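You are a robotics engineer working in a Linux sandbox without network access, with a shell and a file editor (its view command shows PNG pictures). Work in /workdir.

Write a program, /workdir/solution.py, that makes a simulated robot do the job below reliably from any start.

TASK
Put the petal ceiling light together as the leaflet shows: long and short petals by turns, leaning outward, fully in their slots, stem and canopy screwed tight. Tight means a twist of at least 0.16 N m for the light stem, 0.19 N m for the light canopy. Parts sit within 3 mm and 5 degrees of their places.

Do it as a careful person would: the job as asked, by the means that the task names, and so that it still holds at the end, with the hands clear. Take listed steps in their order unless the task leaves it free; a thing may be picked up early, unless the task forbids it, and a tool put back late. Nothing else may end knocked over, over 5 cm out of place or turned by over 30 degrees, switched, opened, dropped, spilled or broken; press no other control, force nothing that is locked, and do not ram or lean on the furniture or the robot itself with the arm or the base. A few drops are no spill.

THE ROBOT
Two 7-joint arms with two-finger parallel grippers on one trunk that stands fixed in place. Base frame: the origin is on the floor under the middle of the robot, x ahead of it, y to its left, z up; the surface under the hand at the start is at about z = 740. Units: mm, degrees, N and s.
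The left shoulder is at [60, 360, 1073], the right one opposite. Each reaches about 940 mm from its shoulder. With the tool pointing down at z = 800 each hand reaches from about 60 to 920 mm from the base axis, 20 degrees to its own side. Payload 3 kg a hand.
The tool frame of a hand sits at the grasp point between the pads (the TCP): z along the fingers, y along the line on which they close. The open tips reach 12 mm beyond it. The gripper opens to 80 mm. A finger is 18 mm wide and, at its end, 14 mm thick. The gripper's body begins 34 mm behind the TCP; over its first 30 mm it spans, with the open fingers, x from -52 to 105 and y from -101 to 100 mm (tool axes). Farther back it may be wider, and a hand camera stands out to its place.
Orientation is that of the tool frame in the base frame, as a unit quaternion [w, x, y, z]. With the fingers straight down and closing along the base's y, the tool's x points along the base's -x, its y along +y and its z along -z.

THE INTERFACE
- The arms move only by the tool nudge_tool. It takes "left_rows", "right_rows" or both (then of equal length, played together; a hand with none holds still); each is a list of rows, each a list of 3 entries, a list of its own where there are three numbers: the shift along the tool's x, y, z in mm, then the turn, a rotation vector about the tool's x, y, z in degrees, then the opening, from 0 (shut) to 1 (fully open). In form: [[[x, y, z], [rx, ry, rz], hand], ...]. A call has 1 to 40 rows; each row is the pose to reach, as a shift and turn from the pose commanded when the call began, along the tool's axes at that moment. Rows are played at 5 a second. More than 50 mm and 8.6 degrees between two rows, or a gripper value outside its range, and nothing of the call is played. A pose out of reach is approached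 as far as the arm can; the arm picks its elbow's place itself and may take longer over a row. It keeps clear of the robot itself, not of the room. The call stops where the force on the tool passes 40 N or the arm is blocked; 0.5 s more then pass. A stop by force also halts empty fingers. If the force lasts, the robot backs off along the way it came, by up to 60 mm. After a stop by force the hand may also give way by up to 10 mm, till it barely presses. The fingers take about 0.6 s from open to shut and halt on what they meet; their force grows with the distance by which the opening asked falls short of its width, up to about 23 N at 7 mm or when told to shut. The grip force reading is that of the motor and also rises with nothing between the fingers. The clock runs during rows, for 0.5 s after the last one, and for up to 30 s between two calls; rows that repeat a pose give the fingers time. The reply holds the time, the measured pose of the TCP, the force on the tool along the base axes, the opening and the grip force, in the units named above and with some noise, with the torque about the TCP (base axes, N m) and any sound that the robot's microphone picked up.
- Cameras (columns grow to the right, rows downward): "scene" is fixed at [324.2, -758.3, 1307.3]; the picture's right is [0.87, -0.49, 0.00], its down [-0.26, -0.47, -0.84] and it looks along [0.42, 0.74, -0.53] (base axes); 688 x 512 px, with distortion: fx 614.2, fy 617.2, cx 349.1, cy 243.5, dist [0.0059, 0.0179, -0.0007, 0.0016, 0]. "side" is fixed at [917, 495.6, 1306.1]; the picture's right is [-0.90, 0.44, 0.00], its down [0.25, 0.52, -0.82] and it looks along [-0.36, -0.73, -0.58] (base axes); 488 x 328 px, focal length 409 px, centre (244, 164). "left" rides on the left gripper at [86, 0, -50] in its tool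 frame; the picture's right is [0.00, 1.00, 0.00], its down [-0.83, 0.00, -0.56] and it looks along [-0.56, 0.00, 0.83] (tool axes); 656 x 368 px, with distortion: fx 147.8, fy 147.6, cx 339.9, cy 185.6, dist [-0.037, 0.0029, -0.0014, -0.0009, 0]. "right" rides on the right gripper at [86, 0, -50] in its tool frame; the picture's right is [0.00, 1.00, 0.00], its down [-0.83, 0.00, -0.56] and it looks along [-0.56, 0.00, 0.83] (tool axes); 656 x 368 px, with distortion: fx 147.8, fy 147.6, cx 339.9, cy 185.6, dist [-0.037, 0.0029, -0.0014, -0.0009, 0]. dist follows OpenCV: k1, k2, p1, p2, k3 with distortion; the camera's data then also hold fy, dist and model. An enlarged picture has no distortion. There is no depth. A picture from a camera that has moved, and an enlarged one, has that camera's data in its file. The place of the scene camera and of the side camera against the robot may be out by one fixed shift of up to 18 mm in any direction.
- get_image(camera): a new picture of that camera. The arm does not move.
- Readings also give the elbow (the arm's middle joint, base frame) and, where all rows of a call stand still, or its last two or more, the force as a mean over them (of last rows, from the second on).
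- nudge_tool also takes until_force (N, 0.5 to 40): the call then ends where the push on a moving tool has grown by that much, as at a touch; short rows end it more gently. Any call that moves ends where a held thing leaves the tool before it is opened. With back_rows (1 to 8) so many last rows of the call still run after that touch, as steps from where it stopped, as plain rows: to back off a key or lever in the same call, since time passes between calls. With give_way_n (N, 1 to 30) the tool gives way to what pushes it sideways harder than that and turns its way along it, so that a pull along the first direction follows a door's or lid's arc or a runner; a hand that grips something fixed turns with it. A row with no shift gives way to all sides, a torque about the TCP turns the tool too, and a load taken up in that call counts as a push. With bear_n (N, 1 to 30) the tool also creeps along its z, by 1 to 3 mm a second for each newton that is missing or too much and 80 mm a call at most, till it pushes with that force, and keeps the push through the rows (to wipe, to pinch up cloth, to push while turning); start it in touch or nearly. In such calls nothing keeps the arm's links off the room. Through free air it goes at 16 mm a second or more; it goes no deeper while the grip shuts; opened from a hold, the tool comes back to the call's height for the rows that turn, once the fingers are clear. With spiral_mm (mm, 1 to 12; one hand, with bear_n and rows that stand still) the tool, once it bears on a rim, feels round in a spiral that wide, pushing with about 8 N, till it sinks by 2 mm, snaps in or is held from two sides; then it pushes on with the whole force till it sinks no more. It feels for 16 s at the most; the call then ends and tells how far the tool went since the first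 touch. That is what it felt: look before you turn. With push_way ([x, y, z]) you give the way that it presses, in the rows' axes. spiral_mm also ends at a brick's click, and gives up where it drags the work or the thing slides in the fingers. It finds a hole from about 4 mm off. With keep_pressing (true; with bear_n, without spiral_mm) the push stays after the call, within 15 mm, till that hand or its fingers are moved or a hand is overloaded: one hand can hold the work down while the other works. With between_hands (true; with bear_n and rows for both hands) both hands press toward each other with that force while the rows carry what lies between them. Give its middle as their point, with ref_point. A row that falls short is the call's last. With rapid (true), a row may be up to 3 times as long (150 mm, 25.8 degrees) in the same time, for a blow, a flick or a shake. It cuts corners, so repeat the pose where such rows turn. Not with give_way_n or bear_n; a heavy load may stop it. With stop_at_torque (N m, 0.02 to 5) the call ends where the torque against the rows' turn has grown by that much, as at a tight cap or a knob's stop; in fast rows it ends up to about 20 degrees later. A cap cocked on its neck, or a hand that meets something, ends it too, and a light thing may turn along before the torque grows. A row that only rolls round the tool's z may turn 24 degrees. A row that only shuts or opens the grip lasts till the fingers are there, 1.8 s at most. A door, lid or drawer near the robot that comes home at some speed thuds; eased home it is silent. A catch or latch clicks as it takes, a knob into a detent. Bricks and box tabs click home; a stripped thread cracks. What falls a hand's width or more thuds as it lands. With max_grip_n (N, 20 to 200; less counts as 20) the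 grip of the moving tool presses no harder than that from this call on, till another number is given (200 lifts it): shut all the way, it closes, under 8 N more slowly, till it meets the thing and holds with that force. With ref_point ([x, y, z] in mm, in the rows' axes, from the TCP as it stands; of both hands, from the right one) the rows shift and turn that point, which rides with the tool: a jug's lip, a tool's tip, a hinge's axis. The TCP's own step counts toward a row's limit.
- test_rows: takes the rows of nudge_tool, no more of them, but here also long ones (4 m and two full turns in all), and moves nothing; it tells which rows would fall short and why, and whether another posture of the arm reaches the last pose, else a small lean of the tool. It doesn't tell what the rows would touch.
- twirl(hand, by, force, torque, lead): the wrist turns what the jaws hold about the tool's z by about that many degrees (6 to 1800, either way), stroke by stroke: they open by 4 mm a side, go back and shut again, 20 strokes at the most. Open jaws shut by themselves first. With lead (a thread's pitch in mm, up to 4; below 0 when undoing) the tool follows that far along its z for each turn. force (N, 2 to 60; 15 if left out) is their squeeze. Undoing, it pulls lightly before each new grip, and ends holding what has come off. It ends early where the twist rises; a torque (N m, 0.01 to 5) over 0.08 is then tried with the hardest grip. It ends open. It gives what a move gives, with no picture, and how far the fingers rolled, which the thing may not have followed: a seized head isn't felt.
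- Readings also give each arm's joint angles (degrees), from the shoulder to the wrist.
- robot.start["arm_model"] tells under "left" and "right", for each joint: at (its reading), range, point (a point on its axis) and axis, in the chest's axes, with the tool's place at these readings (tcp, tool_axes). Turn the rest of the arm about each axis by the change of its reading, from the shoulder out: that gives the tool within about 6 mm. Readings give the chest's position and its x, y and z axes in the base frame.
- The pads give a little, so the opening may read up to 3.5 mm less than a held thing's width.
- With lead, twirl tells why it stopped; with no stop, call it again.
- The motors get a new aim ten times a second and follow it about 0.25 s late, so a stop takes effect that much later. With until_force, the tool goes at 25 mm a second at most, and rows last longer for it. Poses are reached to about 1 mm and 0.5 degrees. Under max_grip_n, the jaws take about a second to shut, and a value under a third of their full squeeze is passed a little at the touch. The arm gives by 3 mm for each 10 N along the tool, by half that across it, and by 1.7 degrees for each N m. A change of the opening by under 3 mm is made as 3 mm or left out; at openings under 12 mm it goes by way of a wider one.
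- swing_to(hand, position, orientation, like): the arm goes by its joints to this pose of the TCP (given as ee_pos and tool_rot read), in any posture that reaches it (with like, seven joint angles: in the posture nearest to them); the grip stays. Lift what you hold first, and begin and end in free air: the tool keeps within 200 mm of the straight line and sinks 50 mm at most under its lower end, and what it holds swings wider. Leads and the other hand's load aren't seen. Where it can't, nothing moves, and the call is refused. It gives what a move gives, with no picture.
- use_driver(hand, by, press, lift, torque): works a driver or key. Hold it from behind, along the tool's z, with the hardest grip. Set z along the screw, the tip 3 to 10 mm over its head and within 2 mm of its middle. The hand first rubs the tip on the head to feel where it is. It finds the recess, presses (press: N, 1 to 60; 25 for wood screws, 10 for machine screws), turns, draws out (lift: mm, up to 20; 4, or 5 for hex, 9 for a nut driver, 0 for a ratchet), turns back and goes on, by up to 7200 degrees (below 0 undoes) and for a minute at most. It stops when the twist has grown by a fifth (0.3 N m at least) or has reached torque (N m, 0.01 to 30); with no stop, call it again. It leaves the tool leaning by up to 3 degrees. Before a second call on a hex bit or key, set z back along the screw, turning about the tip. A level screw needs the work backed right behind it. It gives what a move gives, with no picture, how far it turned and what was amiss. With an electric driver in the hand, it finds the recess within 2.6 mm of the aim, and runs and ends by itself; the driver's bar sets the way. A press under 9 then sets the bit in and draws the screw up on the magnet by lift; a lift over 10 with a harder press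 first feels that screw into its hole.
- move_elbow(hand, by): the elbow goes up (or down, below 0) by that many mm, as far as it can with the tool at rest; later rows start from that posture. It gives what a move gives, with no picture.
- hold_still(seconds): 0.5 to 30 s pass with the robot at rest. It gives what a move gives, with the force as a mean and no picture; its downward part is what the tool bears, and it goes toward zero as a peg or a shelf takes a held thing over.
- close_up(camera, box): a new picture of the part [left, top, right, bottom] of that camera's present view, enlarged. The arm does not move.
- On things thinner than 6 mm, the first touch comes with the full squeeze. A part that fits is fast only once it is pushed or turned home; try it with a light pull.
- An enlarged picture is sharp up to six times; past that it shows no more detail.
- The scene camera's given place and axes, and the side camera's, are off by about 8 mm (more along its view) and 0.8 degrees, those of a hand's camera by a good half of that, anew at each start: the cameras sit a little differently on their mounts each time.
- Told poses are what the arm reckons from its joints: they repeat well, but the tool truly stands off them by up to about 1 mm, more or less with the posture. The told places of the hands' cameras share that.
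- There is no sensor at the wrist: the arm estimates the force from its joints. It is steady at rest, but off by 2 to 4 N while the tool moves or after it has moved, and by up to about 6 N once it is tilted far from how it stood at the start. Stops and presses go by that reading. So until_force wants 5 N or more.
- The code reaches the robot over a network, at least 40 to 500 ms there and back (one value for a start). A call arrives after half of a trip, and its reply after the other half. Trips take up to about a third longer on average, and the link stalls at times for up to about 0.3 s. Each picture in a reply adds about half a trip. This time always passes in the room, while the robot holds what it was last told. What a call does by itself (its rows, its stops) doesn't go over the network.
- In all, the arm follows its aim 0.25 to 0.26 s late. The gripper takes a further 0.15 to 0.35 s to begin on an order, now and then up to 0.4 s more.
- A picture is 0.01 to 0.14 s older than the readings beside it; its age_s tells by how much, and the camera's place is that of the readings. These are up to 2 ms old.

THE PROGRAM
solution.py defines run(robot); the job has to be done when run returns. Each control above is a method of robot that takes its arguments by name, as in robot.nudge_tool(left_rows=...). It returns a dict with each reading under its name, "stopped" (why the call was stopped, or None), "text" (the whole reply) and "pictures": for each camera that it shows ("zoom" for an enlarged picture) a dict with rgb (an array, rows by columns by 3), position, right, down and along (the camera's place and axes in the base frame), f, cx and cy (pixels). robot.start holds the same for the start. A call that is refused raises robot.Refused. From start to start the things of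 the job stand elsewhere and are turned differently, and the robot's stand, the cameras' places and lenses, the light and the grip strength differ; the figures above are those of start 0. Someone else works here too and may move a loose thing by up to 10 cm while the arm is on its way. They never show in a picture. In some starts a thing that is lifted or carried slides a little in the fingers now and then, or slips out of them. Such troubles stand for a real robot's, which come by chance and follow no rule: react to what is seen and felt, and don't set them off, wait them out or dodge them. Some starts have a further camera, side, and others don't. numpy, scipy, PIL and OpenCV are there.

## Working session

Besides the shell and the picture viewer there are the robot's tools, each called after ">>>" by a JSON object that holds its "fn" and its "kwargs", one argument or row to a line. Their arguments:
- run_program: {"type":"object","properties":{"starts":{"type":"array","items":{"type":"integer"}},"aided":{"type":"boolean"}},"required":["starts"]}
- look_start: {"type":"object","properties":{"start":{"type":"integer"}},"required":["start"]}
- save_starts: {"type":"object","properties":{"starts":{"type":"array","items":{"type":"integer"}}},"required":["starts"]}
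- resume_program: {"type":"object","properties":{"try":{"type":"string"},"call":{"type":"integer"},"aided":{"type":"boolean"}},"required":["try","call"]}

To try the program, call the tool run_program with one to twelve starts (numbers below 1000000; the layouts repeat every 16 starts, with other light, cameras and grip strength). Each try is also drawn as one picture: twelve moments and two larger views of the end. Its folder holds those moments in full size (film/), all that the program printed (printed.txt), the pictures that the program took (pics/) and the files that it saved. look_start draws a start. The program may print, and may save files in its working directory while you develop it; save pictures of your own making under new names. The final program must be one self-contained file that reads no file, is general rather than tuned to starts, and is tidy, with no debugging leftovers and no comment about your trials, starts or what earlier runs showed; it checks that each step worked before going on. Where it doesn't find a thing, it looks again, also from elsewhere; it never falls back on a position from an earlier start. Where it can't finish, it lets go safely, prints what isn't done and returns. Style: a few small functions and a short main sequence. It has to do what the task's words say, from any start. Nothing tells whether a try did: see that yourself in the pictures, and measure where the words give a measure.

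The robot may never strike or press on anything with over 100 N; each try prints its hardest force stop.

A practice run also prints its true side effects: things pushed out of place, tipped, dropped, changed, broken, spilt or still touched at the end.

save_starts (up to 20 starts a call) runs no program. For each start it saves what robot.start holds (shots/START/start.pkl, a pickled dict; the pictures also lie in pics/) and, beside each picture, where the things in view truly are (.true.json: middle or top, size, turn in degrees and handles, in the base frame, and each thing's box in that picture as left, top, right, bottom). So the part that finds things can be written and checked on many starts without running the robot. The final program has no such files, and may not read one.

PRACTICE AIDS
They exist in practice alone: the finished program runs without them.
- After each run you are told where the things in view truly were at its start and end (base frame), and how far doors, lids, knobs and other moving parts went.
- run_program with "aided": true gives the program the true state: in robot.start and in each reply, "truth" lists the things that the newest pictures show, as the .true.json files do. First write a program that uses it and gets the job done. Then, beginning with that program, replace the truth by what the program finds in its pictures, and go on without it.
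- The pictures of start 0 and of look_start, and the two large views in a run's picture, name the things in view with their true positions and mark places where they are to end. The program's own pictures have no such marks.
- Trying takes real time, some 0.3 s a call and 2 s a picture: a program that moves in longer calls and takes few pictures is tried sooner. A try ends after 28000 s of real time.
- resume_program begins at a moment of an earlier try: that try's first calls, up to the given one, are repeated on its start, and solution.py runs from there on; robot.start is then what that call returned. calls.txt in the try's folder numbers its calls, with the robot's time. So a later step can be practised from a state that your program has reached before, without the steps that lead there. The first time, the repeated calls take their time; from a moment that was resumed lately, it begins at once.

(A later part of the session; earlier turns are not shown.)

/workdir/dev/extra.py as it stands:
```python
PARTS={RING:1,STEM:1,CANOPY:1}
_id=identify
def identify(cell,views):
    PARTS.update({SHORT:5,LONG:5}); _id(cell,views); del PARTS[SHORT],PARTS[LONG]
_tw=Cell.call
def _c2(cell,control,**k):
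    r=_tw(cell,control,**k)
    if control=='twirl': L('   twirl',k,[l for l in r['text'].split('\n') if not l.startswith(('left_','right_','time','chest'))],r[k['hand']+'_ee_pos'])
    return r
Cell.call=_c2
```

```bash
cd /workdir && cat src/40_grasps.py src/50_main.py dev/wrap.py
```

```text
# ---------------------------------------------------------------- grasps and seats

Grasp = collections.namedtuple("Grasp", "tool width opening cost final")
Grasp.__doc__ = "A tool pose in a part's frame; `final` grasps are those with which the part can be mounted."


def grasps_about(shape, frame, width, cost, depths, leans=((0, 0),), extras=(12,), angles=range(0, 360, 15), final=False):
    """Grasps that close along the y of a frame, coming from the given angles round it.

    A lean is a roll and a yaw by which the fingers stand askew to the faces that they meet.
    """
    for angle, flip, depth in itertools.product(angles, (0, 180), depths):
        square = frame @ turn(y=angle) @ turn(z=flip)
        if hand_room(square @ shift(z=-depth), width + 3, shape.skin, 1) > 0:
            for (roll, yaw), extra in itertools.product(leans, extras):
                lowest = depth + abs(roll) * width / 115
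                if lowest < 10.6:
                    odd = ramp(lowest, 5, 10) + abs(roll) / 25 + abs(yaw) / 12 + abs(extra - extras[0]) / 15
                    tool = square @ turn(x=roll) @ turn(z=yaw) @ shift(z=-depth)
                    yield Grasp(tool, width, width + extra, cost + odd + final * abs(angle) / 60, final)


def on_spine(shape, along):
    """The middle and the width of a petal, so many facets from the root of its tab."""
    x, z, width = (np.interp(along, range(len(row)), row) for row in shape.spine.T)
    return np.array([x, 0, z]), width


def petal_grasps(shape):
    spine = [on_spine(shape, along)[0] for along in range(len(shape.spine))]
    widest, tab = shape.spine[:, 2].argmax(), shift(z=-11.5)
    askew = list(itertools.product((0, -10, 10, -20, 20), (0, -12, 12, -24, 24)))
    rolled = [(roll, 0) for roll in range(-30, 31, 15)]
    yield from grasps_about(shape, tab, TAB_WIDTH, 0.6 * (shape is LONG), (2, 5, 7.5, 9.5), askew, (12, 8, 5))
    for along in (0, -0.33, -0.67, -1, -1.5, -2, -2.5, 0.4):
        place, width = on_spine(shape, widest + along)
        width = min(width + 1.5, shape.spine[widest, 2])
        yield from grasps_about(shape, shift(*place), width, 0.3 + 0.6 * abs(along), (2, 5, 8),
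                                askew if along == 0 else askew[::5], (12, 7, 4), range(60, 331, 15))
    yield from grasps_about(shape, tab @ turn(z=90), 3, 0.3, (2, 5), rolled, (17,))
    for a, b in zip(spine[2:-1], spine[3:]):
        yield from grasps_about(shape, tool_pose((a + b) / 2, a - b, np.cross(a - b, (0, 1, 0))), 2, 0.3, (0, 6),
                                rolled, (18,), (60, 75, 90, 105, 120, 240, 255, 270, 285, 300))
    a, b = spine[-2:]
    tip = tool_pose(b + unit(a - b) * (length(a - b) - 8), a - b, np.cross(a - b, (0, 1, 0)))
    yield from grasps_about(shape, tip, 2, 0, (3,), extras=(20,), angles=range(-45, 46, 15), final=True)


def round_grasps(shape):
    width = 2 * shape.vertices[:, 0].max()
    heights = {RING: (22, 15, 8), STEM: (118, 60, 12), CANOPY: (28,)}[shape]
    for height in heights:
        frame = shift(z=height) @ turn(y=180)
        yield from grasps_about(shape, frame, width, 1, (1, 6), extras=(14, 8))
        if height == heights[0]:
            angles = (0,) if shape in SCREWED else range(-30, 31, 10)
            yield from grasps_about(shape, frame, width, 0, (1,), extras=(14, 8), angles=angles, final=True)


@functools.cache
def grasps_of(shape):
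    return sorted(petal_grasps(shape) if shape in PETALS else round_grasps(shape), key=lambda grasp: grasp.cost)


def free_seats(cell, shape):
    """The poses on the hub that a part may take next; short and long petals go by turns."""
    if shape not in PETALS:
        return [spin @ shift(z=SEAT_HEIGHT[shape]) for spin in spins(15)]
    seats = [slot @ shift(z=TAB_LENGTH - ENTRY[shape]) for slot in SLOTS]
    taken = {k: thing.shape for k, seat in enumerate(seats) for thing in cell.mounted() if np.allclose(thing.seat, seat)}
    return [seat for k, seat in enumerate(seats)
            if k not in taken and all(((k - j) % 2 == 0) == (other is shape) for j, other in taken.items())]


def seat_costs(cell, arm, thing, holds):
    """How hard it is to bring a part to each free seat, for each tool pose in the part's frame.

    A petal should also stay clear of loose parts, or it would be in the way of taking those.
    """
    seats = cell.hub.pose @ np.array(free_seats(cell, thing.shape))
    tools = (seats @ np.array(holds)[:, None]).reshape(-1, 4, 4)
    strain, joints = arm.strain(tools)
    strain = np.maximum(strain, arm.strain(shift(z=ENTRY[thing.shape] + HOVER) @ tools)[0])
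    gap = 22 if thing.shape in PETALS else 2 * thing.shape.vertices[:, 0].max() + 12
    obstacles, reached = cell.obstacles(but=thing), np.isfinite(strain)
    if reached.any():
        room = obstacles.room_for(arm.kinematics, joints[reached], tools[reached], gap)
        strain[reached] += np.where(room > 2, ramp(room, 10, 2), np.inf)
    costs = strain.reshape(len(holds), len(seats))
    if thing.shape in PETALS:
        costs += np.where(obstacles.room_at(moved(seats, thing.shape.probe[thing.shape.probe[:, 2] > 25])) > 3, 0, np.inf)
        for other in cell.of(thing.shape):
            if other.seat is None and other is not thing:
                costs += 2 * ramp(length((seats @ (50, 0, 0, 1) - other.pose @ (30, 0, 35, 1))[:, :2]), 150, 60)
    return costs


def final_grasps(cell, arm, thing):
    """The grasps with which an arm could mount a part, with the cost of that added."""
    grasps = [grasp for grasp in grasps_of(thing.shape) if grasp.final]
    costs = seat_costs(cell, arm, thing, [grasp.tool for grasp in grasps]).min(1)
    return [grasp._replace(cost=grasp.cost + cost) for grasp, cost in zip(grasps, costs) if np.isfinite(cost)]


def beside(shape, hold, gap, grasps):
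    """Those of the grasps that a hand can come in for while the other holds the part and then draws back."""
    fingers = [(finger, where @ shift(z=-back)) for finger, where in hand_solids(hold, gap + 14) for back in (0, 40)]
    points = np.vstack([moved(where, part.probe) for part, where in fingers] + [shape.skin])
    points = points[length(points - shape.middle) < 300]
    return (grasp for grasp in grasps if hold[:3, 2] @ grasp.tool[:3, 2] < 0.6 and
            all(hand_room(grasp.tool @ shift(z=-back), grasp.opening, points, 5) > 4.5 for back in (0, 25, 50, 100)))


class Grasper:
    """Chooses how an arm can take a thing."""

    def __init__(self, cell, arm, thing):
        self.arm, self.thing, self.obstacles = arm, thing, cell.obstacles(but=thing)
        self.onward = final_grasps(cell, arm.other, thing)
        self.grasps = [grasp for grasp in grasps_of(thing.shape) if not grasp.final] + final_grasps(cell, arm, thing)
        if thing.shape not in PETALS:
            self.grasps = [grasp._replace(tool=spin @ grasp.tool) for spin in spins(10) for grasp in self.grasps]
        self.tools, _, self.openings, costs, final = map(np.array, zip(*self.grasps))
        self.costs = costs + 4 * ~final

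    def best(self, where, limit=np.inf):
        """The cheapest grasp on the thing at a pose, with its cost; None if there is none under the limit."""
        arm, obstacles, tools, best = self.arm, self.obstacles, where @ self.tools, (limit, None)
        costs = self.costs + 5 * (1 + tools[:, 2, 2])
        costs += sum(3.0 * (length(tools[:, :3, 3] - tool[:3, 3]) < 15) for tool in self.thing.tried)
        order = ((tools[:, 2, 2] < -0.35) & (costs < limit)).nonzero()[0]
        for back in (0, APPROACH / 2):
            order = order[obstacles.roughly_free(tools[order] @ shift(z=-back), self.openings[order])]
        order = order[np.argsort(costs[order])]
        points = np.vstack([obstacles.near(where[:3, 3], 380), moved(where, self.thing.shape.skin)])
        for batch in (order[first:first + 200] for first in range(0, len(order), 200)):
            if costs[batch[0]] > best[0]:
                break
            strain, joints = arm.strain(tools[batch])
            strain = np.maximum(strain, arm.strain(tools[batch] @ shift(z=-APPROACH))[0])
            strain[obstacles.room_at(arm_balls(arm.kinematics, joints), ARM_RADIUS + 5) < ARM_RADIUS] = np.inf
            for cost, k in sorted(zip(costs[batch] + strain, batch)):
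                if cost < best[0]:
                    cost += self.added_cost(self.grasps[k], tools[k], points, best[0] - cost)
                    best = min(best, (cost, self.grasps[k]), key=lambda option: option[0])
        return best

    def added_cost(self, grasp, tool, points, limit):
        """What it costs that a grasp is a tight fit, or leaves no room for the other hand."""
        room = 25
        for back, spare in ((0, 0), (APPROACH / 4, 0), (APPROACH / 2, 0), (APPROACH, 3)):
            if room > 1 and 2 * ramp(room, 5, 1) < limit:
                room = min(room, hand_room(tool @ shift(z=-back), grasp.opening, points, 8) - spare)
        if room <= 1 or 2 * ramp(room, 5, 1) >= limit:
            return np.inf
        passed_on = self.thing.shape in PETALS and not grasp.final
        return 2 * ramp(room, 5, 1) + 3 * (passed_on and not any(beside(self.thing.shape, grasp.tool, grasp.width, self.onward)))


def best_grasp(cell, arm, thing):
    return Grasper(cell, arm, thing).best(thing.pose)


# ---------------------------------------------------------------- the job

def choose(cell, shape):
    """What to do next for a shape: the step, the arm and the part.

    Parts near the hub go first, as the petals on it will hang over them.
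    """
    loose = [thing for thing in cell.of(shape) if thing.seat is None]
    if not loose:
        raise Lost(f"no loose {shape.name} is to be seen")
    for thing in loose:
        if seat_under(cell, thing, 12) is not None:
            above = shift(z=150) @ cell.hub.pose @ downward()
            return mount, min(cell.arms, key=lambda arm: arm.strain(above)[0][0] + thing.attempts[arm]), thing
    step = mount
    if shape in PETALS and not any(final_grasps(cell, arm, thing) for arm in cell.arms for thing in loose):
        step, loose = move_aside, [min((thing for thing in cell.things if thing.shape in PARTS and thing.seat is None),
                                       key=lambda thing: hub_distance(cell, thing) + 40 * thing.attempts.total())]

    def effort(arm, thing):
        reach = length(thing.pose[:2, 3] - arm.kinematics.points[0, :2])
        return (min(best_grasp(cell, arm, thing)[0], 7 + reach / 100) + min(hub_distance(cell, thing), 200) / 12 +
                thing.attempts[arm])

    return step, *min(itertools.product(cell.arms, loose), key=lambda option: effort(*option))


def hub_distance(cell, thing):
    return length((moved(thing.pose, thing.shape.middle) - cell.hub.pose[:3, 3])[:2])


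def seat_under(cell, thing, up_to):
    """The free seat that a part is in, give or take a height; None if there is none."""
    for seat in free_seats(cell, thing.shape):
        error, angle = off_seat(cell, thing, seat)
        if length(error[:2]) < 2.5 and -3 < error[2] < up_to and angle < 5:
            return seat
    return None


def examine(cell, arm, thing):
    """Look at a part closely, and at the hub too if it is near; gives the views."""
    views = views_of(cell, arm, thing)
    locate(cell, thing, views)
    if length(thing.pose[:2, 3] - cell.hub.pose[:2, 3]) < 60:
        locate(cell, cell.hub, [arm.picture_of(cell.hub)] + views)
    for view in views:
        cell.clutter = carved(cell.clutter, view, cell.solids())
    return views


def bring(cell, arm, thing, views):
    """Take a part and bring it to its seat, passing it on where needed; gives the arm that holds it there."""
    grasp = pick(cell, arm, thing, views)
    if grasp is None:
        return None
    for _ in range(4):
        if grasp.final and np.isfinite(seat_costs(cell, arm, thing, [inverse(arm.grip)]).min()):
            insert(cell, arm)
            return arm
        if thing.shape not in PETALS and inverse(arm.grip)[2, 2] < -0.4:
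            break
        arm, grasp = hand_over(cell, arm)
    set_down(cell, arm)
    return None


def mount(cell, arm, thing):
    """Get a part into its seat, or at least a step nearer to that."""
    screwed, views = thing.shape in SCREWED, examine(cell, arm, thing)
    if seat_under(cell, thing, 12 if screwed else 1.5) is None:
        arm = bring(cell, arm, thing, views)
        if arm is None:
            return
        if screwed:
            run_down(cell, arm)
        let_go(arm)
        examine(cell, arm, thing)
    elif screwed:
        grip_on_axis(cell, arm, thing)
        run_down(cell, arm)
        let_go(arm)
        examine(cell, arm, thing)
    seat = seat_under(cell, thing, 1.5)
    if seat is not None and (not screwed or tighten(cell, arm, thing)):
        thing.seat = seat


def move_aside(cell, arm, thing):
    if pick(cell, arm, thing, examine(cell, arm, thing)):
        set_down(cell, arm)
        examine(cell, arm, thing)


def install(cell, shape):
    step, arm, thing = choose(cell, shape)
    thing.attempts[arm] += 1
    arm.other.park()
    step(cell, arm, thing)


def empty_hands(cell):
    """Put down what the hands still hold."""
    for arm in sorted(cell.arms, key=lambda arm: arm.held is not None):
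        if arm.held and arm.gap > 0.5:
            arm.other.park()
            set_down(cell, arm)
        elif arm.opening == 0:
            let_go(arm, 30)


def missing(cell):
    return [shape for shape, count in PARTS.items() if len(cell.mounted(shape)) < count]


def run(robot):
    cell, troubles, look_again = Cell(robot), [], True
    for _ in range(60):
        try:
            empty_hands(cell)
            if look_again:
                take_stock(cell)
                look_again = False
            if not missing(cell) or len(troubles) > 12:
                break
            install(cell, missing(cell)[0])
        except Trouble as trouble:
            troubles.append(str(trouble))
            look_again = look_again or isinstance(trouble, Lost)
    for arm in cell.arms:
        with contextlib.suppress(Trouble):
            arm.park()
    if missing(cell):
        print("Not done:", ", ".join(shape.name for shape in missing(cell)), "-", *troubles[-1:])


# ======== DEV WRAPPER
import time as _t, pickle as _p, traceback as _tb, os as _os
np.set_printoptions(precision=1,suppress=True,linewidth=200)
_log=open('log.txt','w',buffering=1); _S={'n':0,'cell':None,'pic':0,'truth':{}, 'tr':[]}
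_os.makedirs('o',exist_ok=True); _os.makedirs('st',exist_ok=True)
def L(*a): print(f'[{_S["n"]} {_S["cell"].readings["time"]:.0f}s]',*a,file=_log)
def _wrap(owner,name,after=None,before=None):
    f=getattr(owner,name) if owner else globals()[name]
    def g(*a,**k):
        st=before(*a,**k) if before else None
        r=f(*a,**k)
        if after: after(r,st,*a,**k)
        return r
    if owner: setattr(owner,name,g)
    else: globals()[name]=g
def _nm(t): return f'{t.shape.name}{moved(t.pose,t.shape.middle).round().astype(int)}'
def _terr(t):
    T=_S['cell'].readings.get('truth')
    if not T: return ''
    c=moved(t.pose,t.shape.middle); w=t.shape.name.split()[0]; T=[np.array(x['centre'])-c for x in T if w in x['name']]
    return f' truth{min(T,key=length)}' if T else ' truth?'
def _call(r,st,cell,control,**k):
    _S['n']+=1
    if r.get('stopped') and control!='close_up' and 'as much as was asked' not in r['stopped']: L('  stop',control,[x for x in k if x.endswith('rows')],r['stopped'][:110])
    ex=[l for l in r['text'].split('\n') if l.startswith(('sound','fingers rolled','strokes')) or 'heard' in l or 'microphone' in l]
    if ex: L('  note',control,*ex)
_wrap(Cell,'call',_call)
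def _pre(cell,robot):
    _S['cell']=cell; _S['res']=None
    if robot.start.get('time',1)>0:
        f=open('/workdir/dev/resume.txt').read().strip(); _S['res']=_p.load(open(f,'rb')); robot.start=_p.load(open(_os.path.dirname(f)+'/start.pkl','rb'))
    _p.dump(dict(robot.start),open('st/start.pkl','wb'))
def _ci(r,st,cell,robot):
    d=_S['res']
    if d:
        N={s.name:s for s,*_ in SOUGHT}; _S['n']=d['n']; _S['skip']=1; cell.call('hold_still',seconds=.5)
        for n,P,seat in d['things']: t=Thing(N[n],P); t.seat=seat; cell.things.append(t)
        cell.clutter=d['clutter']; cell.surveys=1
        for a,(o,c) in zip(cell.arms,d['cams']): a.camera.offset,a.camera.table_colour,a.camera.learnt=o,c,True; a.opening=min(80,a.gap)
_wrap(Cell,'__init__',_ci,_pre)
def _dump(cell,*a):
    _p.dump(dict(n=_S['n'],things=[(t.shape.name,t.pose,t.seat) for t in cell.things],clutter=cell.clutter.astype(np.float32),cams=[(a.camera.offset,a.camera.table_colour) for a in cell.arms]),open(f'st/{_S["n"]}.pkl','wb'))
_ts=take_stock
def take_stock(cell):
    if _S.pop('skip',0): return
    t=_t.process_time(); _ts(cell); L('stock',f'cpu{_t.process_time()-t:.0f}',*[f'{s.name}:{len(cell.of(s))}' for s,*_ in SOUGHT],'clutter',len(cell.clutter)); L('   ',*[_nm(t) for t in cell.things if t.shape in PARTS and t.seat is None])
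def _tinit(self,*a):
    Exception.__init__(self,*a); L('TROUBLE',type(self).__name__,*a,'@',' '.join(f.name for f in _tb.extract_stack()[-9:-1] if f.name not in('g','run','_run','<module>'))); _S['tr'].append(f'{_S["n"]}:{a[0][:60]}')
    if 'falls short' in a[0]:
        m=next(x for x in _S['cell'].arms if x.name in a[0]); g=m.shunned[-1]; L('   short',g[:3,3],g[:3,2],twist(inverse(m.tool)@g),m.joints,m.kinematics.solve(g)[0][0],[l for l in _S['cell'].readings['text'].split('\n') if not l.startswith(('left_','right_','time','chest'))])
    if len(_S['tr'])>7: raise KeyError('too many')
Trouble.__init__=_tinit
def _overlay(r,st,cell,thing,views,*a,**k):
    where,sup=r; _S['sup']=sup
    if len(views)>3 or not views: return
    ims=[]
    for v in views:
        im=v.rgb[...,::-1].copy(); v=v.among(cell.solids(but=thing))
        for u in v.project(outline(v,thing.shape,where)[0]): cv2.circle(im,tuple((u*16).astype(int)),10,(255,255,0),-1,cv2.LINE_AA,4)
        ims.append(cv2.resize(im,(int(im.shape[1]*400/im.shape[0]),400)))
    im=np.hstack(ims); cv2.putText(im,f'{_S["n"]} {sup:.2f}',(4,18),0,.6,(0,255,255),2); cv2.imwrite(f'o/{_S["n"]:04d}_{thing.shape.name[:2]}.jpg',im)
_wrap(Cell,'refit',_overlay)
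def _d(t,P): return twist(inverse(P@shift(*t.shape.middle))@t.pose@shift(*t.shape.middle))
_wrap(None,'locate',lambda r,P,c,t,v:L('  locate',_nm(t),_d(t,P),f's{_S["sup"]:.2f}'+_terr(t)),lambda c,t,v:t.pose)
_wrap(None,'look_at_held',lambda r,P,c,a,v=None:L('  held',a.name,len(v or []),r,_d(a.held,P),f's{_S["sup"]:.2f} gap{a.gap}'+_terr(a.held)),lambda c,a,v=None:a.held.pose)
_wrap(None,'learn_camera',lambda r,s,c,a,v:L('camera',a.name,twist(a.camera.offset).round(2).tolist(),twist(c.hub.pose),_terr(c.hub)))
_wrap(None,'install',lambda r,s,c,sh:L('done',[(s.name[:2],len(c.mounted(s))) for s in PARTS],f'cpu{_t.process_time():.0f}'),lambda c,sh:(_dump(c),L('INSTALL',sh.name)))
_wrap(None,'choose',lambda r,s,c,sh:L(' chose',r[0].__name__,_nm(r[2]),r[1].name))
def _g(g,P): T=P@g.tool; return f"{'F' if g.final else ''}w{g.width:.0f}/{g.opening:.0f}@{g.tool[2,3]:.0f} tilt{np.degrees(np.arccos(-T[2,2])):.0f} c{g.cost:.1f}"
_wrap(None,'best_grasp',lambda r,s,c,a,t:r[1] and _tb.extract_stack()[-3].name=='pick' and L(' grasp',_g(r[1],t.pose),f'{r[0]:.1f}'))
_wrap(None,'plan_hand_over',lambda r,s,c,a:L(' meet',_g(r[0],r[1]),r[1][:3,3],'giver',(r[1]@inverse(a.grip))[:3,2],'taker',(r[1]@r[0].tool)[:3,2]))
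_wrap(Arm,'take',lambda r,s,a,t:L('  closed',a.name,a.gap,a.cell.readings[a.name+'_contact_force']))
_wrap(Arm,'touch',lambda r,s,a,goal,**k:L('  touch left',twist(inverse(goal)@a.tool)[:3],a.cell.readings[a.name+'_contact_force']))
_wrap(None,'line_up',lambda r,s,c,a,seat:(_S.update(seat=seat),L('  lined',*off_seat(c,a.held,seat))))
_wrap(None,'insert',lambda r,s,c,a:L(' inserted',*off_seat(c,a.held,_S['seat']),twist(_S['seat'])[5].round()))
_wrap(None,'set_down',None,lambda c,a:L(' set_down',_nm(a.held)))
_wrap(None,'hub_follows',lambda r,s,c,a,*k:L('  hub_follows',k,r,twist(inverse(s)@c.hub.pose),a.tool[:3,3],a.cell.readings[a.name+'_torque']),lambda c,a,*k:c.hub.pose)
_wrap(None,'seat_under',lambda r,s,c,t,u:r is not None and L('  seat',u,*off_seat(c,t,r)))
_wrap(None,'plan_drag',lambda r,s,c,a,t,lim:L(' plan_drag',a.name,_nm(t),f'{lim:.1f}',t.pose[2,:3].round(2).tolist(),*([r[1],'at',moved(inverse(t.pose),r[0][:3,3]),r[0][:3,2]] if r else [None])))
_wrap(None,'drag',lambda r,P,c,a,t,*k:L('  dragged',moved(t.pose,t.shape.middle)-moved(P,t.shape.middle),f's{_S["sup"]:.2f}'+_terr(t)),lambda c,a,t,*k:t.pose)
if _os.path.exists('/workdir/dev/extra.py'): exec(open('/workdir/dev/extra.py').read())
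_run=run
def run(robot):
    try: _run(robot)
    except Exception: L(_tb.format_exc()); print(_tb.format_exc()[-(300 if len(_S['tr'])<8 else 12):])
    c=_S['cell']; print(f'calls {_S["n"]} t{c.readings["time"]:.0f} cpu{_t.process_time():.0f} mem{__import__("resource").getrusage(0).ru_maxrss//1000}',[len(c.mounted(s)) for s in PARTS],_S['tr'][:8])
```

```bash
cd /workdir && cat src/45_handling.py; cat dev/extra.py dev/d.py dev/ed.py lg.sh
```

```text
# ---------------------------------------------------------------- handling the parts

def pick(cell, arm, thing, views):
    """Take a thing that the views have just shown and lift it clear; gives the grasp.

    A petal that lies awkwardly is only slid to a better place; then there is no grasp.
    """
    cost, grasp = best_grasp(cell, arm, thing)
    lying = thing.shape in PETALS and thing.pose[2, 2] < 0.9
    plan = plan_drag(cell, arm, thing, cost) if lying and cost > AWKWARD else None
    if plan:
        return drag(cell, arm, thing, *plan)
    if grasp is None:
        raise Trouble(f"no grasp is free on the {thing.shape.name}")
    arm.set_opening(grasp.opening)
    arm.travel(thing.pose @ grasp.tool @ shift(z=-APPROACH))
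    last = [arm.picture_of(thing)]
    locate(cell, thing, views + last)
    if cell.refit(thing, last, leeway=FIXED)[1] < 0.3:
        raise Lost(f"the {thing.shape.name} has been moved")
    goal = thing.pose @ grasp.tool
    goal = shift(z=max(0, 0.8 - hand_height(goal, grasp.opening))) @ goal
    thing.tried.append(goal)
    arm.move(goal @ shift(z=-18), within=0.5)
    if arm.touch(goal, step=2) > 3:
        arm.move(goal @ shift(z=-APPROACH))
        raise Lost(f"something is in the way of the {thing.shape.name}")
    arm.set_opening(0)
    arm.take(thing)
    standing = thing.pose[2, 2] > 0.9
    arm.move(shift(z=24 if standing else 6) @ arm.tool, step=3)
    arm.move(arm.way_out(cell.obstacles(arm, but=thing), arm.tool), step=8)
    look_at_held(cell, arm)
    return grasp


def let_go(arm, distance=50):
    arm.held = None
    arm.set_opening(max(arm.gap + 12, 22))
    arm.back_off(distance)


def meeting_pose(cell, giver, grasp):
    """Where to hold a part so that the other hand can take it with a grasp; None if there is no such pose."""
    taker, hold, turns = giver.other, inverse(giver.grip), Rotation.random(5000, random_state=0)
    poses = many_poses(np.zeros((5000, 3)), turns) @ shift(*-(hold[:3, 3] + grasp.tool[:3, 3]) / 2)
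    giving, taking = (poses @ hold)[:, :3, 2], (poses @ grasp.tool)[:, :3, 2]
    slant = 3 * np.maximum(giving[:, 2], taking[:, 2]) + giver.side * (giving - taking)[:, 1]
    places = np.array(list(itertools.product((480, 560), range(-200, 201, 100), (900, 960, 1020))))
    order = np.argsort(slant)[:40]
    poses = np.concatenate([shift(*place) @ poses[order] for place in places])
    over_hub = ramp(length(places[:, :2] - cell.hub.pose[:2, 3]), 220, 80)
    costs = np.add.outer(over_hub + (places[:, 2] - 900) / 150, slant[order]).ravel()
    stages = [(giver, hold), (giver, hold @ shift(z=-50)), (taker, grasp.tool), (taker, grasp.tool @ shift(z=-100))]
    strains, postures = zip(*(arm.strain(poses @ tool) for arm, tool in stages))
    costs += np.maximum(*strains[:2]) + np.maximum(*strains[2:])
    obstacles = cell.obstacles(but=giver.held)
    for k in np.argsort(costs)[:min(200, np.isfinite(costs).sum())]:
        rooms = [obstacles.room_for(arm.kinematics, joints[k:k + 1], poses[k:k + 1] @ tool, 60)[0]
                 for (arm, tool), joints in zip(stages, postures)]
        balls = [arm_balls(stages[n][0].kinematics, postures[n][k:k + 1])[0] for n in (0, 2)]
        if min(*rooms, obstacles.room_at(moved(poses[k], giver.held.shape.probe))) > 20 and \
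                length(balls[0][:, None] - balls[1]).min() > 2 * ARM_RADIUS + 30:
            return poses[k]
    return None


def plan_hand_over(cell, giver):
    """A grasp for the other hand, final or else one that leads on to a final one, and where to meet."""
    thing, hold = giver.held, inverse(giver.grip)
    direct, onward = (sorted(final_grasps(cell, arm, thing), key=lambda grasp: grasp.cost) for arm in (giver.other, giver))
    grasps = direct + [grasp for grasp in grasps_of(thing.shape)[:900] if not grasp.final]
    if thing.shape not in PETALS:
        grasps = [grasp._replace(tool=spin @ grasp.tool) for grasp in grasps for spin in spins(45)]
    useful = (grasp for grasp in beside(thing.shape, hold, giver.gap, grasps)
              if grasp.final or not onward or any(beside(thing.shape, grasp.tool, grasp.width, onward)))
    for grasp in itertools.islice(useful, 12):
        where = meeting_pose(cell, giver, grasp)
        if where is not None:
            return grasp, where
    raise Trouble(f"the {thing.shape.name} cannot be passed to the other hand")


def meet(cell, giver, grasp, where):
    """Hold the part out and bring the other hand up to it; tells whether it sits as was thought."""
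    thing, taker, views = giver.held, giver.other, []
    giver.travel(where @ inverse(giver.grip))
    look_at_held(cell, giver)
    taker.set_opening(grasp.opening)
    for aside, back in ((35, 115), (-35, 115), (0, 45), (0, 22)):
        if len(views) > 1 and length(((thing.pose - where) @ grasp.tool)[:3] * (0, 0, 60, 1)).max() > 18:
            return False
        (taker.move if back < 30 else taker.travel)(thing.pose @ grasp.tool @ shift(0, aside, -back))
        views.append(taker.picture_of(thing, back / 3))
        if len(views) > 1 and not look_at_held(cell, giver, views[-3:]):
            raise Trouble(f"the {thing.shape.name} is not seen in the {giver.name} hand")
    return True


def take_over(giver, grasp):
    thing, taker = giver.held, giver.other
    goal = thing.pose @ grasp.tool
    taker.move(goal @ shift(z=-18), within=0.5)
    taker.touch(goal, force=8, step=3)
    taker.set_opening(0)
    if taker.gap < max(0.6, grasp.width - 5):
        let_go(taker, 100)
        raise Trouble(f"the {taker.name} hand missed the {thing.shape.name}")
    taker.take(thing)
    let_go(giver)


def hand_over(cell, giver):
    """Pass the part to the other hand; gives that hand and its grasp."""
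    for _ in range(4):
        grasp, where = plan_hand_over(cell, giver)
        try:
            if meet(cell, giver, grasp, where):
                take_over(giver, grasp)
                giver.park()
                look_at_held(cell, giver.other)
                return giver.other, grasp
        except Trouble:
            if not giver.held:
                raise
            giver.shunned.append(where @ inverse(giver.grip))
        giver.other.park()
    raise Trouble(f"the {giver.held.shape.name} could not be passed on")


def stances(arm):
    """Ways to rest the held thing on the table: upright if it is round, else as low as the hand allows."""
    shape = arm.held.shape
    turns = np.concatenate([[np.eye(4), pose(axes=arm.held.pose[:3, :3])],
                            many_poses(np.zeros((4000, 3)), Rotation.random(4000, random_state=0))])
    middles, lowest = moved(turns, shape.middle[None])[:, 0], moved(turns, shape.vertices)[..., 2].min(1)
    turns[:, :3, 3] = -np.c_[middles[:, :2], lowest]
    heights = middles[:, 2] - lowest
    heights[0] *= shape in PETALS
    tools = shift(z=TABLE) @ turns @ inverse(arm.grip)
    return [turns[k] for k in np.argsort(heights) if tools[k, 2, 2] < -0.5 and hand_height(tools[k], arm.gap + 12) > 0.5]


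def set_down(cell, arm):
    """Put what is held on a free spot of the table, away from the hub."""
    thing, obstacles = arm.held, cell.obstacles(arm, but=arm.held)
    spots = np.array(list(itertools.product(range(400, 741, 20), range(-500, 401, 20), [TABLE])))
    free = Obstacles(obstacles.points[obstacles.points[:, 2] < 1000] * (1, 1, 0)).tree.query(spots * (1, 1, 0))[0]
    costs = 4 * ramp(free, 130, 30) + length(spots - (540, 150 * arm.side, TABLE)) / 200
    costs += 4 * ramp(length(spots - cell.hub.pose[:3, 3]), 290, 200)
    for stance in stances(arm)[:4]:
        tools = np.array([shift(*spot) @ spin @ stance @ inverse(arm.grip)
                          for spot in spots[np.argsort(costs)[:30]] for spin in spins(30)])
        strain, joints = arm.strain(tools)
        room = arm.room(obstacles, shift(z=10) @ tools, joints)
        strain += np.where(room > 9, np.repeat(np.sort(costs)[:30], 12), np.inf) + length(joints - arm.joints) / 300
        if np.isfinite(strain.min()):
            goal = tools[strain.argmin()]
            arm.travel(shift(z=50) @ goal)
            arm.move(shift(z=10) @ goal, within=0.5)
            arm.touch(shift(z=-6) @ goal, force=5, step=1)
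            return let_go(arm, APPROACH)
    raise Trouble(f"there is no place for the {thing.shape.name}")


def slides(obstacles, skin):
    """Level shifts of a lying thing, with costs that grow with their length and with what they would push."""
    ways = np.array([moved(spin, (span, 0, 0)) for spin in spins(15) for span in (20, 35, 55, 80, 110)])
    low = obstacles.points[obstacles.points[:, 2] < skin[:, 2].max() + 10]
    path = skin + (ways[:, None] * np.linspace(0, 1, 9)[:, None])[:, :, None]
    free = cKDTree(thinned(low[:, :2], 2)).query(path[..., :2], distance_upper_bound=40)[0]
    pushed = (free < 3.5).mean(2)
    pushed = (pushed - np.minimum.accumulate(pushed, axis=1)).max(1)
    on_table = path[:, -1, :, 0].min(1) > min(TABLE_EDGE + 40, skin[:, 0].min() - 1)
    return ways, np.where((pushed < 0.06) & on_table, length(ways) / 50 + 60 * pushed, np.inf), free[:, -1].min(1, initial=40)


def presses(arm, obstacles, spots):
    """Tool poses that put the lowest corner of the shut fingers on the spots, with their costs."""
    leans = list(itertools.product(range(0, 360, 15), (0, 15, -15, 30, -30, 45, -45, -57), (0, 16, -16)))
    turns = np.array([downward(yaw, pitch) @ turn(x=roll) for yaw, pitch, roll in leans])
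    turns = turns @ [shift(*np.sign(up[:2].round(3)) * (9, 14), -12) for up in turns[:, 2]]
    tools = (np.array([shift(*spot) for spot in spots])[:, None] @ turns).reshape(-1, 4, 4)
    costs, left = np.full(len(tools), np.inf), np.arange(len(tools))
    for back in (0, APPROACH / 2, APPROACH):
        left = left[obstacles.roughly_free(tools[left] @ shift(z=-back), np.full(len(left), 4.0))]
    costs[left] = np.maximum(*(arm.strain(tools[left] @ shift(z=-back))[0] for back in (0, APPROACH)))
    return tools, costs + 4 * (1 + tools[:, 2, 2])


def plan_drag(cell, arm, thing, limit):
    """Where to press on a lying petal and which way to slide it, so that it is easier to take; None if in vain.

    The fingers take a petal along best where it rises ahead of them.
    """
    graspers, skin = [Grasper(cell, each, thing) for each in cell.arms], moved(thing.pose, thing.shape.skin)
    obstacles, best = graspers[0].obstacles, (limit, None)

    def tops(places):
        return np.where(length(skin[:, :2] - places[..., None, :2]) < 9, skin[:, 2], TABLE).max(-1)

    spots = moved(thing.pose, [on_spine(thing.shape, along)[0] for along in (1, 2, 2.5, 3, 3.5, 4, 5, 5.5, 6, 6.4, 6.8)])
    spots[:, 2] = np.minimum(tops(spots), spots[:, 2] + 3)
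    ways, way_costs, free = slides(obstacles, moved(thing.pose, thing.shape.probe))
    above = skin.mean(0) + 60 * UP + ways
    prospects = 2 * ramp(free, 25, 0) + 8 * ramp(obstacles.tree.query(above)[0], 115, 40) + length(above[:, :2] - (450, 0)) / 20
    prospects += 15 - np.median(prospects)
    rises = tops(spots[:, None] + 6 * unit(ways)) - tops(spots)[:, None]
    tools, costs = presses(arm, obstacles, spots)
    slips = np.repeat(ramp(rises, 1.2, 0) * length(ways) / 15 + 5 * ramp(rises, -0.3, -2), len(tools) // len(spots), 0)
    costs = costs[:, None] + way_costs + slips
    for n in np.argsort(costs.min(0))[:40]:
        where, left = shift(*ways[n]) @ thing.pose, np.argsort(costs[:, n])[:300]
        left = left[costs[left, n] + 4.5 < best[0]]
        left = left[obstacles.roughly_free(shift(*ways[n]) @ tools[left], np.full(len(left), 4.0))][:8]
        for k in left:
            path = [tools[k] @ shift(z=-APPROACH)] + [shift(*ways[n] * part) @ tools[k] for part in np.linspace(0, 1, 6)]
            if arm.room(obstacles, np.array(path), gap=0).min() > 1.5:
                after = min(prospects[n], best[0] - costs[k, n] + 1)
                for grasper in graspers:
                    after = grasper.best(where, after)[0]
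                best = min(best, (costs[k, n] + after, (tools[k], ways[n])), key=lambda option: option[0])
                break
    return best[1]


def drag(cell, arm, thing, tool, way):
    """Slide a petal with the shut fingers pressed on its back, and see how far it came along."""
    arm.set_opening(0)
    arm.travel(tool @ shift(z=-APPROACH))
    arm.move(tool @ shift(z=-15), within=0.5)
    arm.move(shift(z=3) @ tool, step=3)
    start, pressing = arm.tool, {"bear_n": 5, "push_way": (-tool[2, :3]).tolist()}
    stopped = arm.play(np.zeros((5, 6)), **pressing)
    for part in parts_of(np.r_[way, 0, 0, 0], 20)[:, :3]:
        rest = (start[:3, 3] + part - arm.tool[:3, 3]) * (1, 1, 0)
        stopped = stopped or arm.play(parts_of(np.r_[rest @ tool[:3, :3], 0, 0, 0], 2), **pressing)
    way = (arm.tool - start)[:3, 3] * (1, 1, 0)
    changes = [inverse(thing.pose) @ shift(*way * (part - 1)) @ thing.pose for part in np.linspace(1, 0, 7)]
    thing.pose = shift(*way) @ thing.pose
    arm.move(shift(z=8) @ arm.tool, step=4)
    let_go(arm, APPROACH)
    thing.pose, _ = cell.refit(thing, views_of(cell, arm, thing, margin=15 + length(way) / 2), changes)


def off_seat(cell, thing, seat):
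    """The shift of a part's lower end from a seat, and the angle by which it is out."""
    end = shift(z=thing.shape.vertices[:, 2].min())
    error = inverse(cell.hub.pose @ seat @ end) @ thing.pose @ end
    angles = twist(error)[3:] if thing.shape in PETALS else np.degrees(np.arccos(min(error[2, 2], 1)))
    return error[:3, 3], np.linalg.norm(angles)


def line_up(cell, arm, seat):
    """Bring the held part just over a seat, going by pictures of both from the same spot."""
    thing = arm.held
    for height in (8, 5, 5, 5):
        locate(cell, cell.hub, [arm.picture_of(cell.hub, 8)])
        if not look_at_held(cell, arm):
            raise Trouble(f"the {thing.shape.name} is not seen in the {arm.name} hand")
        error, angle = off_seat(cell, thing, seat)
        if length(error[:2]) < 9 and angle < 2 and error[2] < ENTRY[thing.shape] + 12:
            break
        arm.move(cell.hub.pose @ seat @ shift(z=ENTRY[thing.shape] + height) @ inverse(arm.grip), step=8)


def insert(cell, arm):
    """Bring the held part into the easiest free seat, or onto its thread.

    A petal first touches down beside its slot: that tells how far its tab is from the camera.
    """
    thing, entry = arm.held, ENTRY[arm.held.shape]
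    seat = free_seats(cell, thing.shape)[seat_costs(cell, arm, thing, [inverse(arm.grip)]).argmin()]

    def tool_at(height, aside=(0, 0)):
        return cell.hub.pose @ seat @ shift(*aside, height) @ inverse(arm.grip)

    arm.travel(tool_at(entry + HOVER))
    for aside in [(-7, 0)] * (thing.shape in PETALS) + [(0, 0), (0, 0), (0.7, 0), (-0.7, 0), (0, 1), (0, -1)]:
        line_up(cell, arm, seat)
        arm.move(tool_at(entry + 4, aside), within=0.25)
        arm.touch(tool_at(-6, aside))
        height = off_seat(cell, thing, seat)[0][2]
        if length(aside) < 2 and height < (entry + 3 if thing.shape in SCREWED else 3):
            return
        if height > entry - 10:
            sight = (cell.hub.pose @ seat)[:3, 3] - (arm.tool @ arm.mount)[:3, 3]
            arm.hold(shift(*sight / sight[2] * (entry - height)) @ thing.pose)
        arm.move(shift(z=5 + max(0, entry - height)) @ arm.tool, step=4)
    arm.move(shift(z=HOVER) @ arm.tool)
    raise Trouble(f"the {thing.shape.name} does not go in")


def run_down(cell, arm):
    """Turn a part down its thread till the twist rises."""
    arm.held = None
    for _ in range(5):
        if cell.call("twirl", hand=arm.name, by=900, force=10, torque=0.07, lead=PITCH)["stopped"]:
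            break
    arm.opening = min(arm.gap + 4, 80)


def hub_follows(cell, arm, strokes, press=None):
    """Turn the gripped part on in short strokes; tells whether the hub came along."""
    locate(cell, cell.hub, [arm.picture_of(cell.hub)])
    before = cell.hub.pose
    for _ in range(strokes):
        arm.play(parts_of(np.array([0, 0, 0, 0, 0, 12.0]), 1), **({"bear_n": press} if press else {}))
        where, support = cell.refit(cell.hub, [arm.picture_of(cell.hub)], leeway=LEVEL)
        cell.put(cell.hub, where)
        if abs(twist(inverse(before) @ where)[5]) > 2.5:
            return True
    return False


def grip_on_axis(cell, arm, thing):
    """Take hold of a part that stands on its thread, with the wrist wound back."""
    grasp = next(grasp for grasp in grasps_of(thing.shape) if grasp.final)
    middle = shift(*cell.hub.pose[:2, 3], moved(thing.pose, grasp.tool[:3, 3])[2])
    tools = np.array([middle @ downward(yaw) for yaw in range(0, 360, 10)])
    goal = tools[np.argmin(arm.strain(tools)[0] + arm.strain(tools @ turn(z=150))[0] + arm.strain(tools @ turn(z=75))[0])]
    arm.set_opening(grasp.opening)
    arm.travel(goal @ shift(z=-APPROACH))
    arm.move(goal, within=0.3)
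    arm.set_opening(0)


def tighten(cell, arm, thing):
    """Turn the part on while pressing the hub down.

    Pressed like this the hub only turns along, or the fingers only slip, at well over the twist asked for.
    """
    grip_on_axis(cell, arm, thing)
    if thing.shape is STEM:
        tight = hub_follows(cell, arm, 7)
        hub_follows(cell, arm, 5, PRESS)
    else:
        tight = hub_follows(cell, arm, 12, PRESS)
    let_go(arm, APPROACH)
    return tight


PARTS={RING:1,STEM:1,CANOPY:1}
_id=identify
def identify(cell,views):
    PARTS.update({SHORT:5,LONG:5}); _id(cell,views); del PARTS[SHORT],PARTS[LONG]
_tw=Cell.call
def _c2(cell,control,**k):
    r=_tw(cell,control,**k)
    if control=='twirl': L('   twirl',k,[l for l in r['text'].split('\n') if not l.startswith(('left_','right_','time','chest'))],r[k['hand']+'_ee_pos'])
    return r
Cell.call=_c2
import sys,glob,pickle,time; sys.path.insert(0,'/workdir')
for _f in sorted(glob.glob('/workdir/src/*.py')): exec(compile(open(_f).read(),_f,'exec'))
from mont import mont
np.set_printoptions(precision=2,suppress=True,linewidth=160)
def show(view,things,sc=1,crop=None):
    im=cv2.resize(view.rgb[...,::-1],None,fx=sc,fy=sc,interpolation=cv2.INTER_CUBIC)
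    for s,w in things:
        for u in view.project(outline(view,s,w)[0]): cv2.circle(im,tuple(((u+.5)*sc*16-8).astype(int)),8 if sc<2 else 12,(255,255,0),-1,cv2.LINE_AA,4)
    return im
def load(s):
    L=pickle.load(open(f'/workdir/data/s{s}.pkl','rb')); tr=L[-1]; cams={h:Camera(h) for h in HANDS}
    t=[t for t in tr if 'hub' in t['name']][0]
    for h in HANDS:
        cams[h].learn_table_colour([View(cams[h],p) for p in L[:-1] if p['cam']==h and p['tag']=='survey'])
        H=calibrate(cams[h],shift(*t['centre'][:2],740)@turn(z=t['yaw']),[View(cams[h],p) for p in L[:-1] if p['cam']==h and p['tag']=='hub'],(7,7,5,4,3,2,1,.6,.6)); load.hub[h]=H; load.hv[h]=[View(cams[h],p) for p in L[:-1] if p['cam']==h and p['tag']=='hub']
    return [View(cams[p['cam']],p).among(hand_solids(p['tools'][p['cam']],p['gaps'][p['cam']])[:3]) for p in L[:-1] if p['tag']=='survey'],tr,H
load.hub={}; load.hv={}
NAMES={s.name:s for s in(HUB,RACK,BOARD,LEAFLET,CANOPY,RING,STEM,SHORT,LONG)}
class Fake:
    class Refused(Exception): pass
    def __init__(s,lay): s.start=pickle.load(open(f'/workdir/shots/{lay}/start.pkl','rb'))
def setpose(arm,T):
    q=Rotation.from_matrix(T[:3,:3]).as_quat(); r=arm.cell.readings; r[arm.name+'_ee_pos']=T[:3,3]; r[arm.name+'_tool_rot']=[q[3],*q[:3]]; r[arm.name+'_joint angles']=arm.kinematics.solve(T)[0][0]
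def fake(lay):
    c=Cell(Fake(lay)); K,c.clutter=pickle.load(open(f'/workdir/data/k{lay+16}.pkl','rb')); c.things=[Thing(NAMES[n],P) for n,P in K]
    for a in c.arms: setpose(a,shift(310,570*a.side,1090)@downward())
    return c
def gdesc(g,P):
    T=P@g.tool; return f"{'F' if g.final else ''}w{g.width:.0f}/{g.opening:.0f}@{g.tool[2,3]:.0f} tilt{np.degrees(np.arccos(-T[2,2])):.0f} c{g.cost:.1f}"
def state(run,n):
    d=glob.glob(f'/workdir/runs/{run}*/st')[0]; f=Fake(0); f.start=pickle.load(open(d+'/start.pkl','rb')); c=Cell(f); S=pickle.load(open(f'{d}/{n}.pkl','rb'))
    for nm,P,seat in S['things']: t=Thing(NAMES[nm],P); t.seat=seat; c.things.append(t)
    c.clutter=S['clutter'].astype(float)
    for a in c.arms: setpose(a,shift(310,570*a.side,1090)@downward())
    return c
def near(c,*p): return min(c.things,key=lambda t:length(moved(t.pose,t.shape.middle)[:len(p)]-p))
import json
def pic(run,n):
    d=glob.glob(f'/workdir/runs/{run}*')[0]; calls=[int(l.split()[0]) for l in open(d+'/calls.txt') if 'close_up' in l]
    F=sorted(glob.glob(d+'/pics/*_zoom.json'),key=lambda f:int(f.split('/')[-1].split('_')[0])); f=F[calls.index(n)]
    p=json.load(open(f)); p['rgb']=cv2.imread(f[:-4]+'png')[...,::-1].copy(); return p
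import re
def sub(f,a,b,cnt=1):
    f='/workdir/'+f; s=open(f).read(); assert a in s,(f,a[:60]); open(f,'w').write(s.replace(a,b) if cnt==0 else s.replace(a,b,cnt))
def fn(f,name,new):
    """replace def name (top-level or method) by new text"""
    f='/workdir/'+f; s=open(f).read(); m=re.search(r'^( *)def '+name+r'\(',s,re.M); assert m,(f,name); ind=m.group(1)
    e=re.search(r'\n\n+(?= {0,%d}[^ \n])'%len(ind),s[m.start():]); end=m.start()+e.start() if e else len(s.rstrip('\n'))
    if not new.strip(): 
        s=s[:m.start()]+s[end:].lstrip('\n')
    else: s=s[:m.start()]+new.strip('\n')+s[end:]
    open(f,'w').write(s)
#!/bin/sh
# lg.sh run from to [pattern to drop]
awk -F'[][ ]' -v a=$2 -v b=$3 '{n=$2+0; if(n>=a && n<=b) print}' runs/$1*/log.txt | grep -v "${4:-locate hub}" | sed -E 's/ [0-9]+s\]/]/; s/ petal//g; s/([0-9]\.[0-9])[0-9]{3,}/\1/g; s/  +/ /g; s/\[ /[/g; s/truth/T/' | cut -c1-${5:-135}
```

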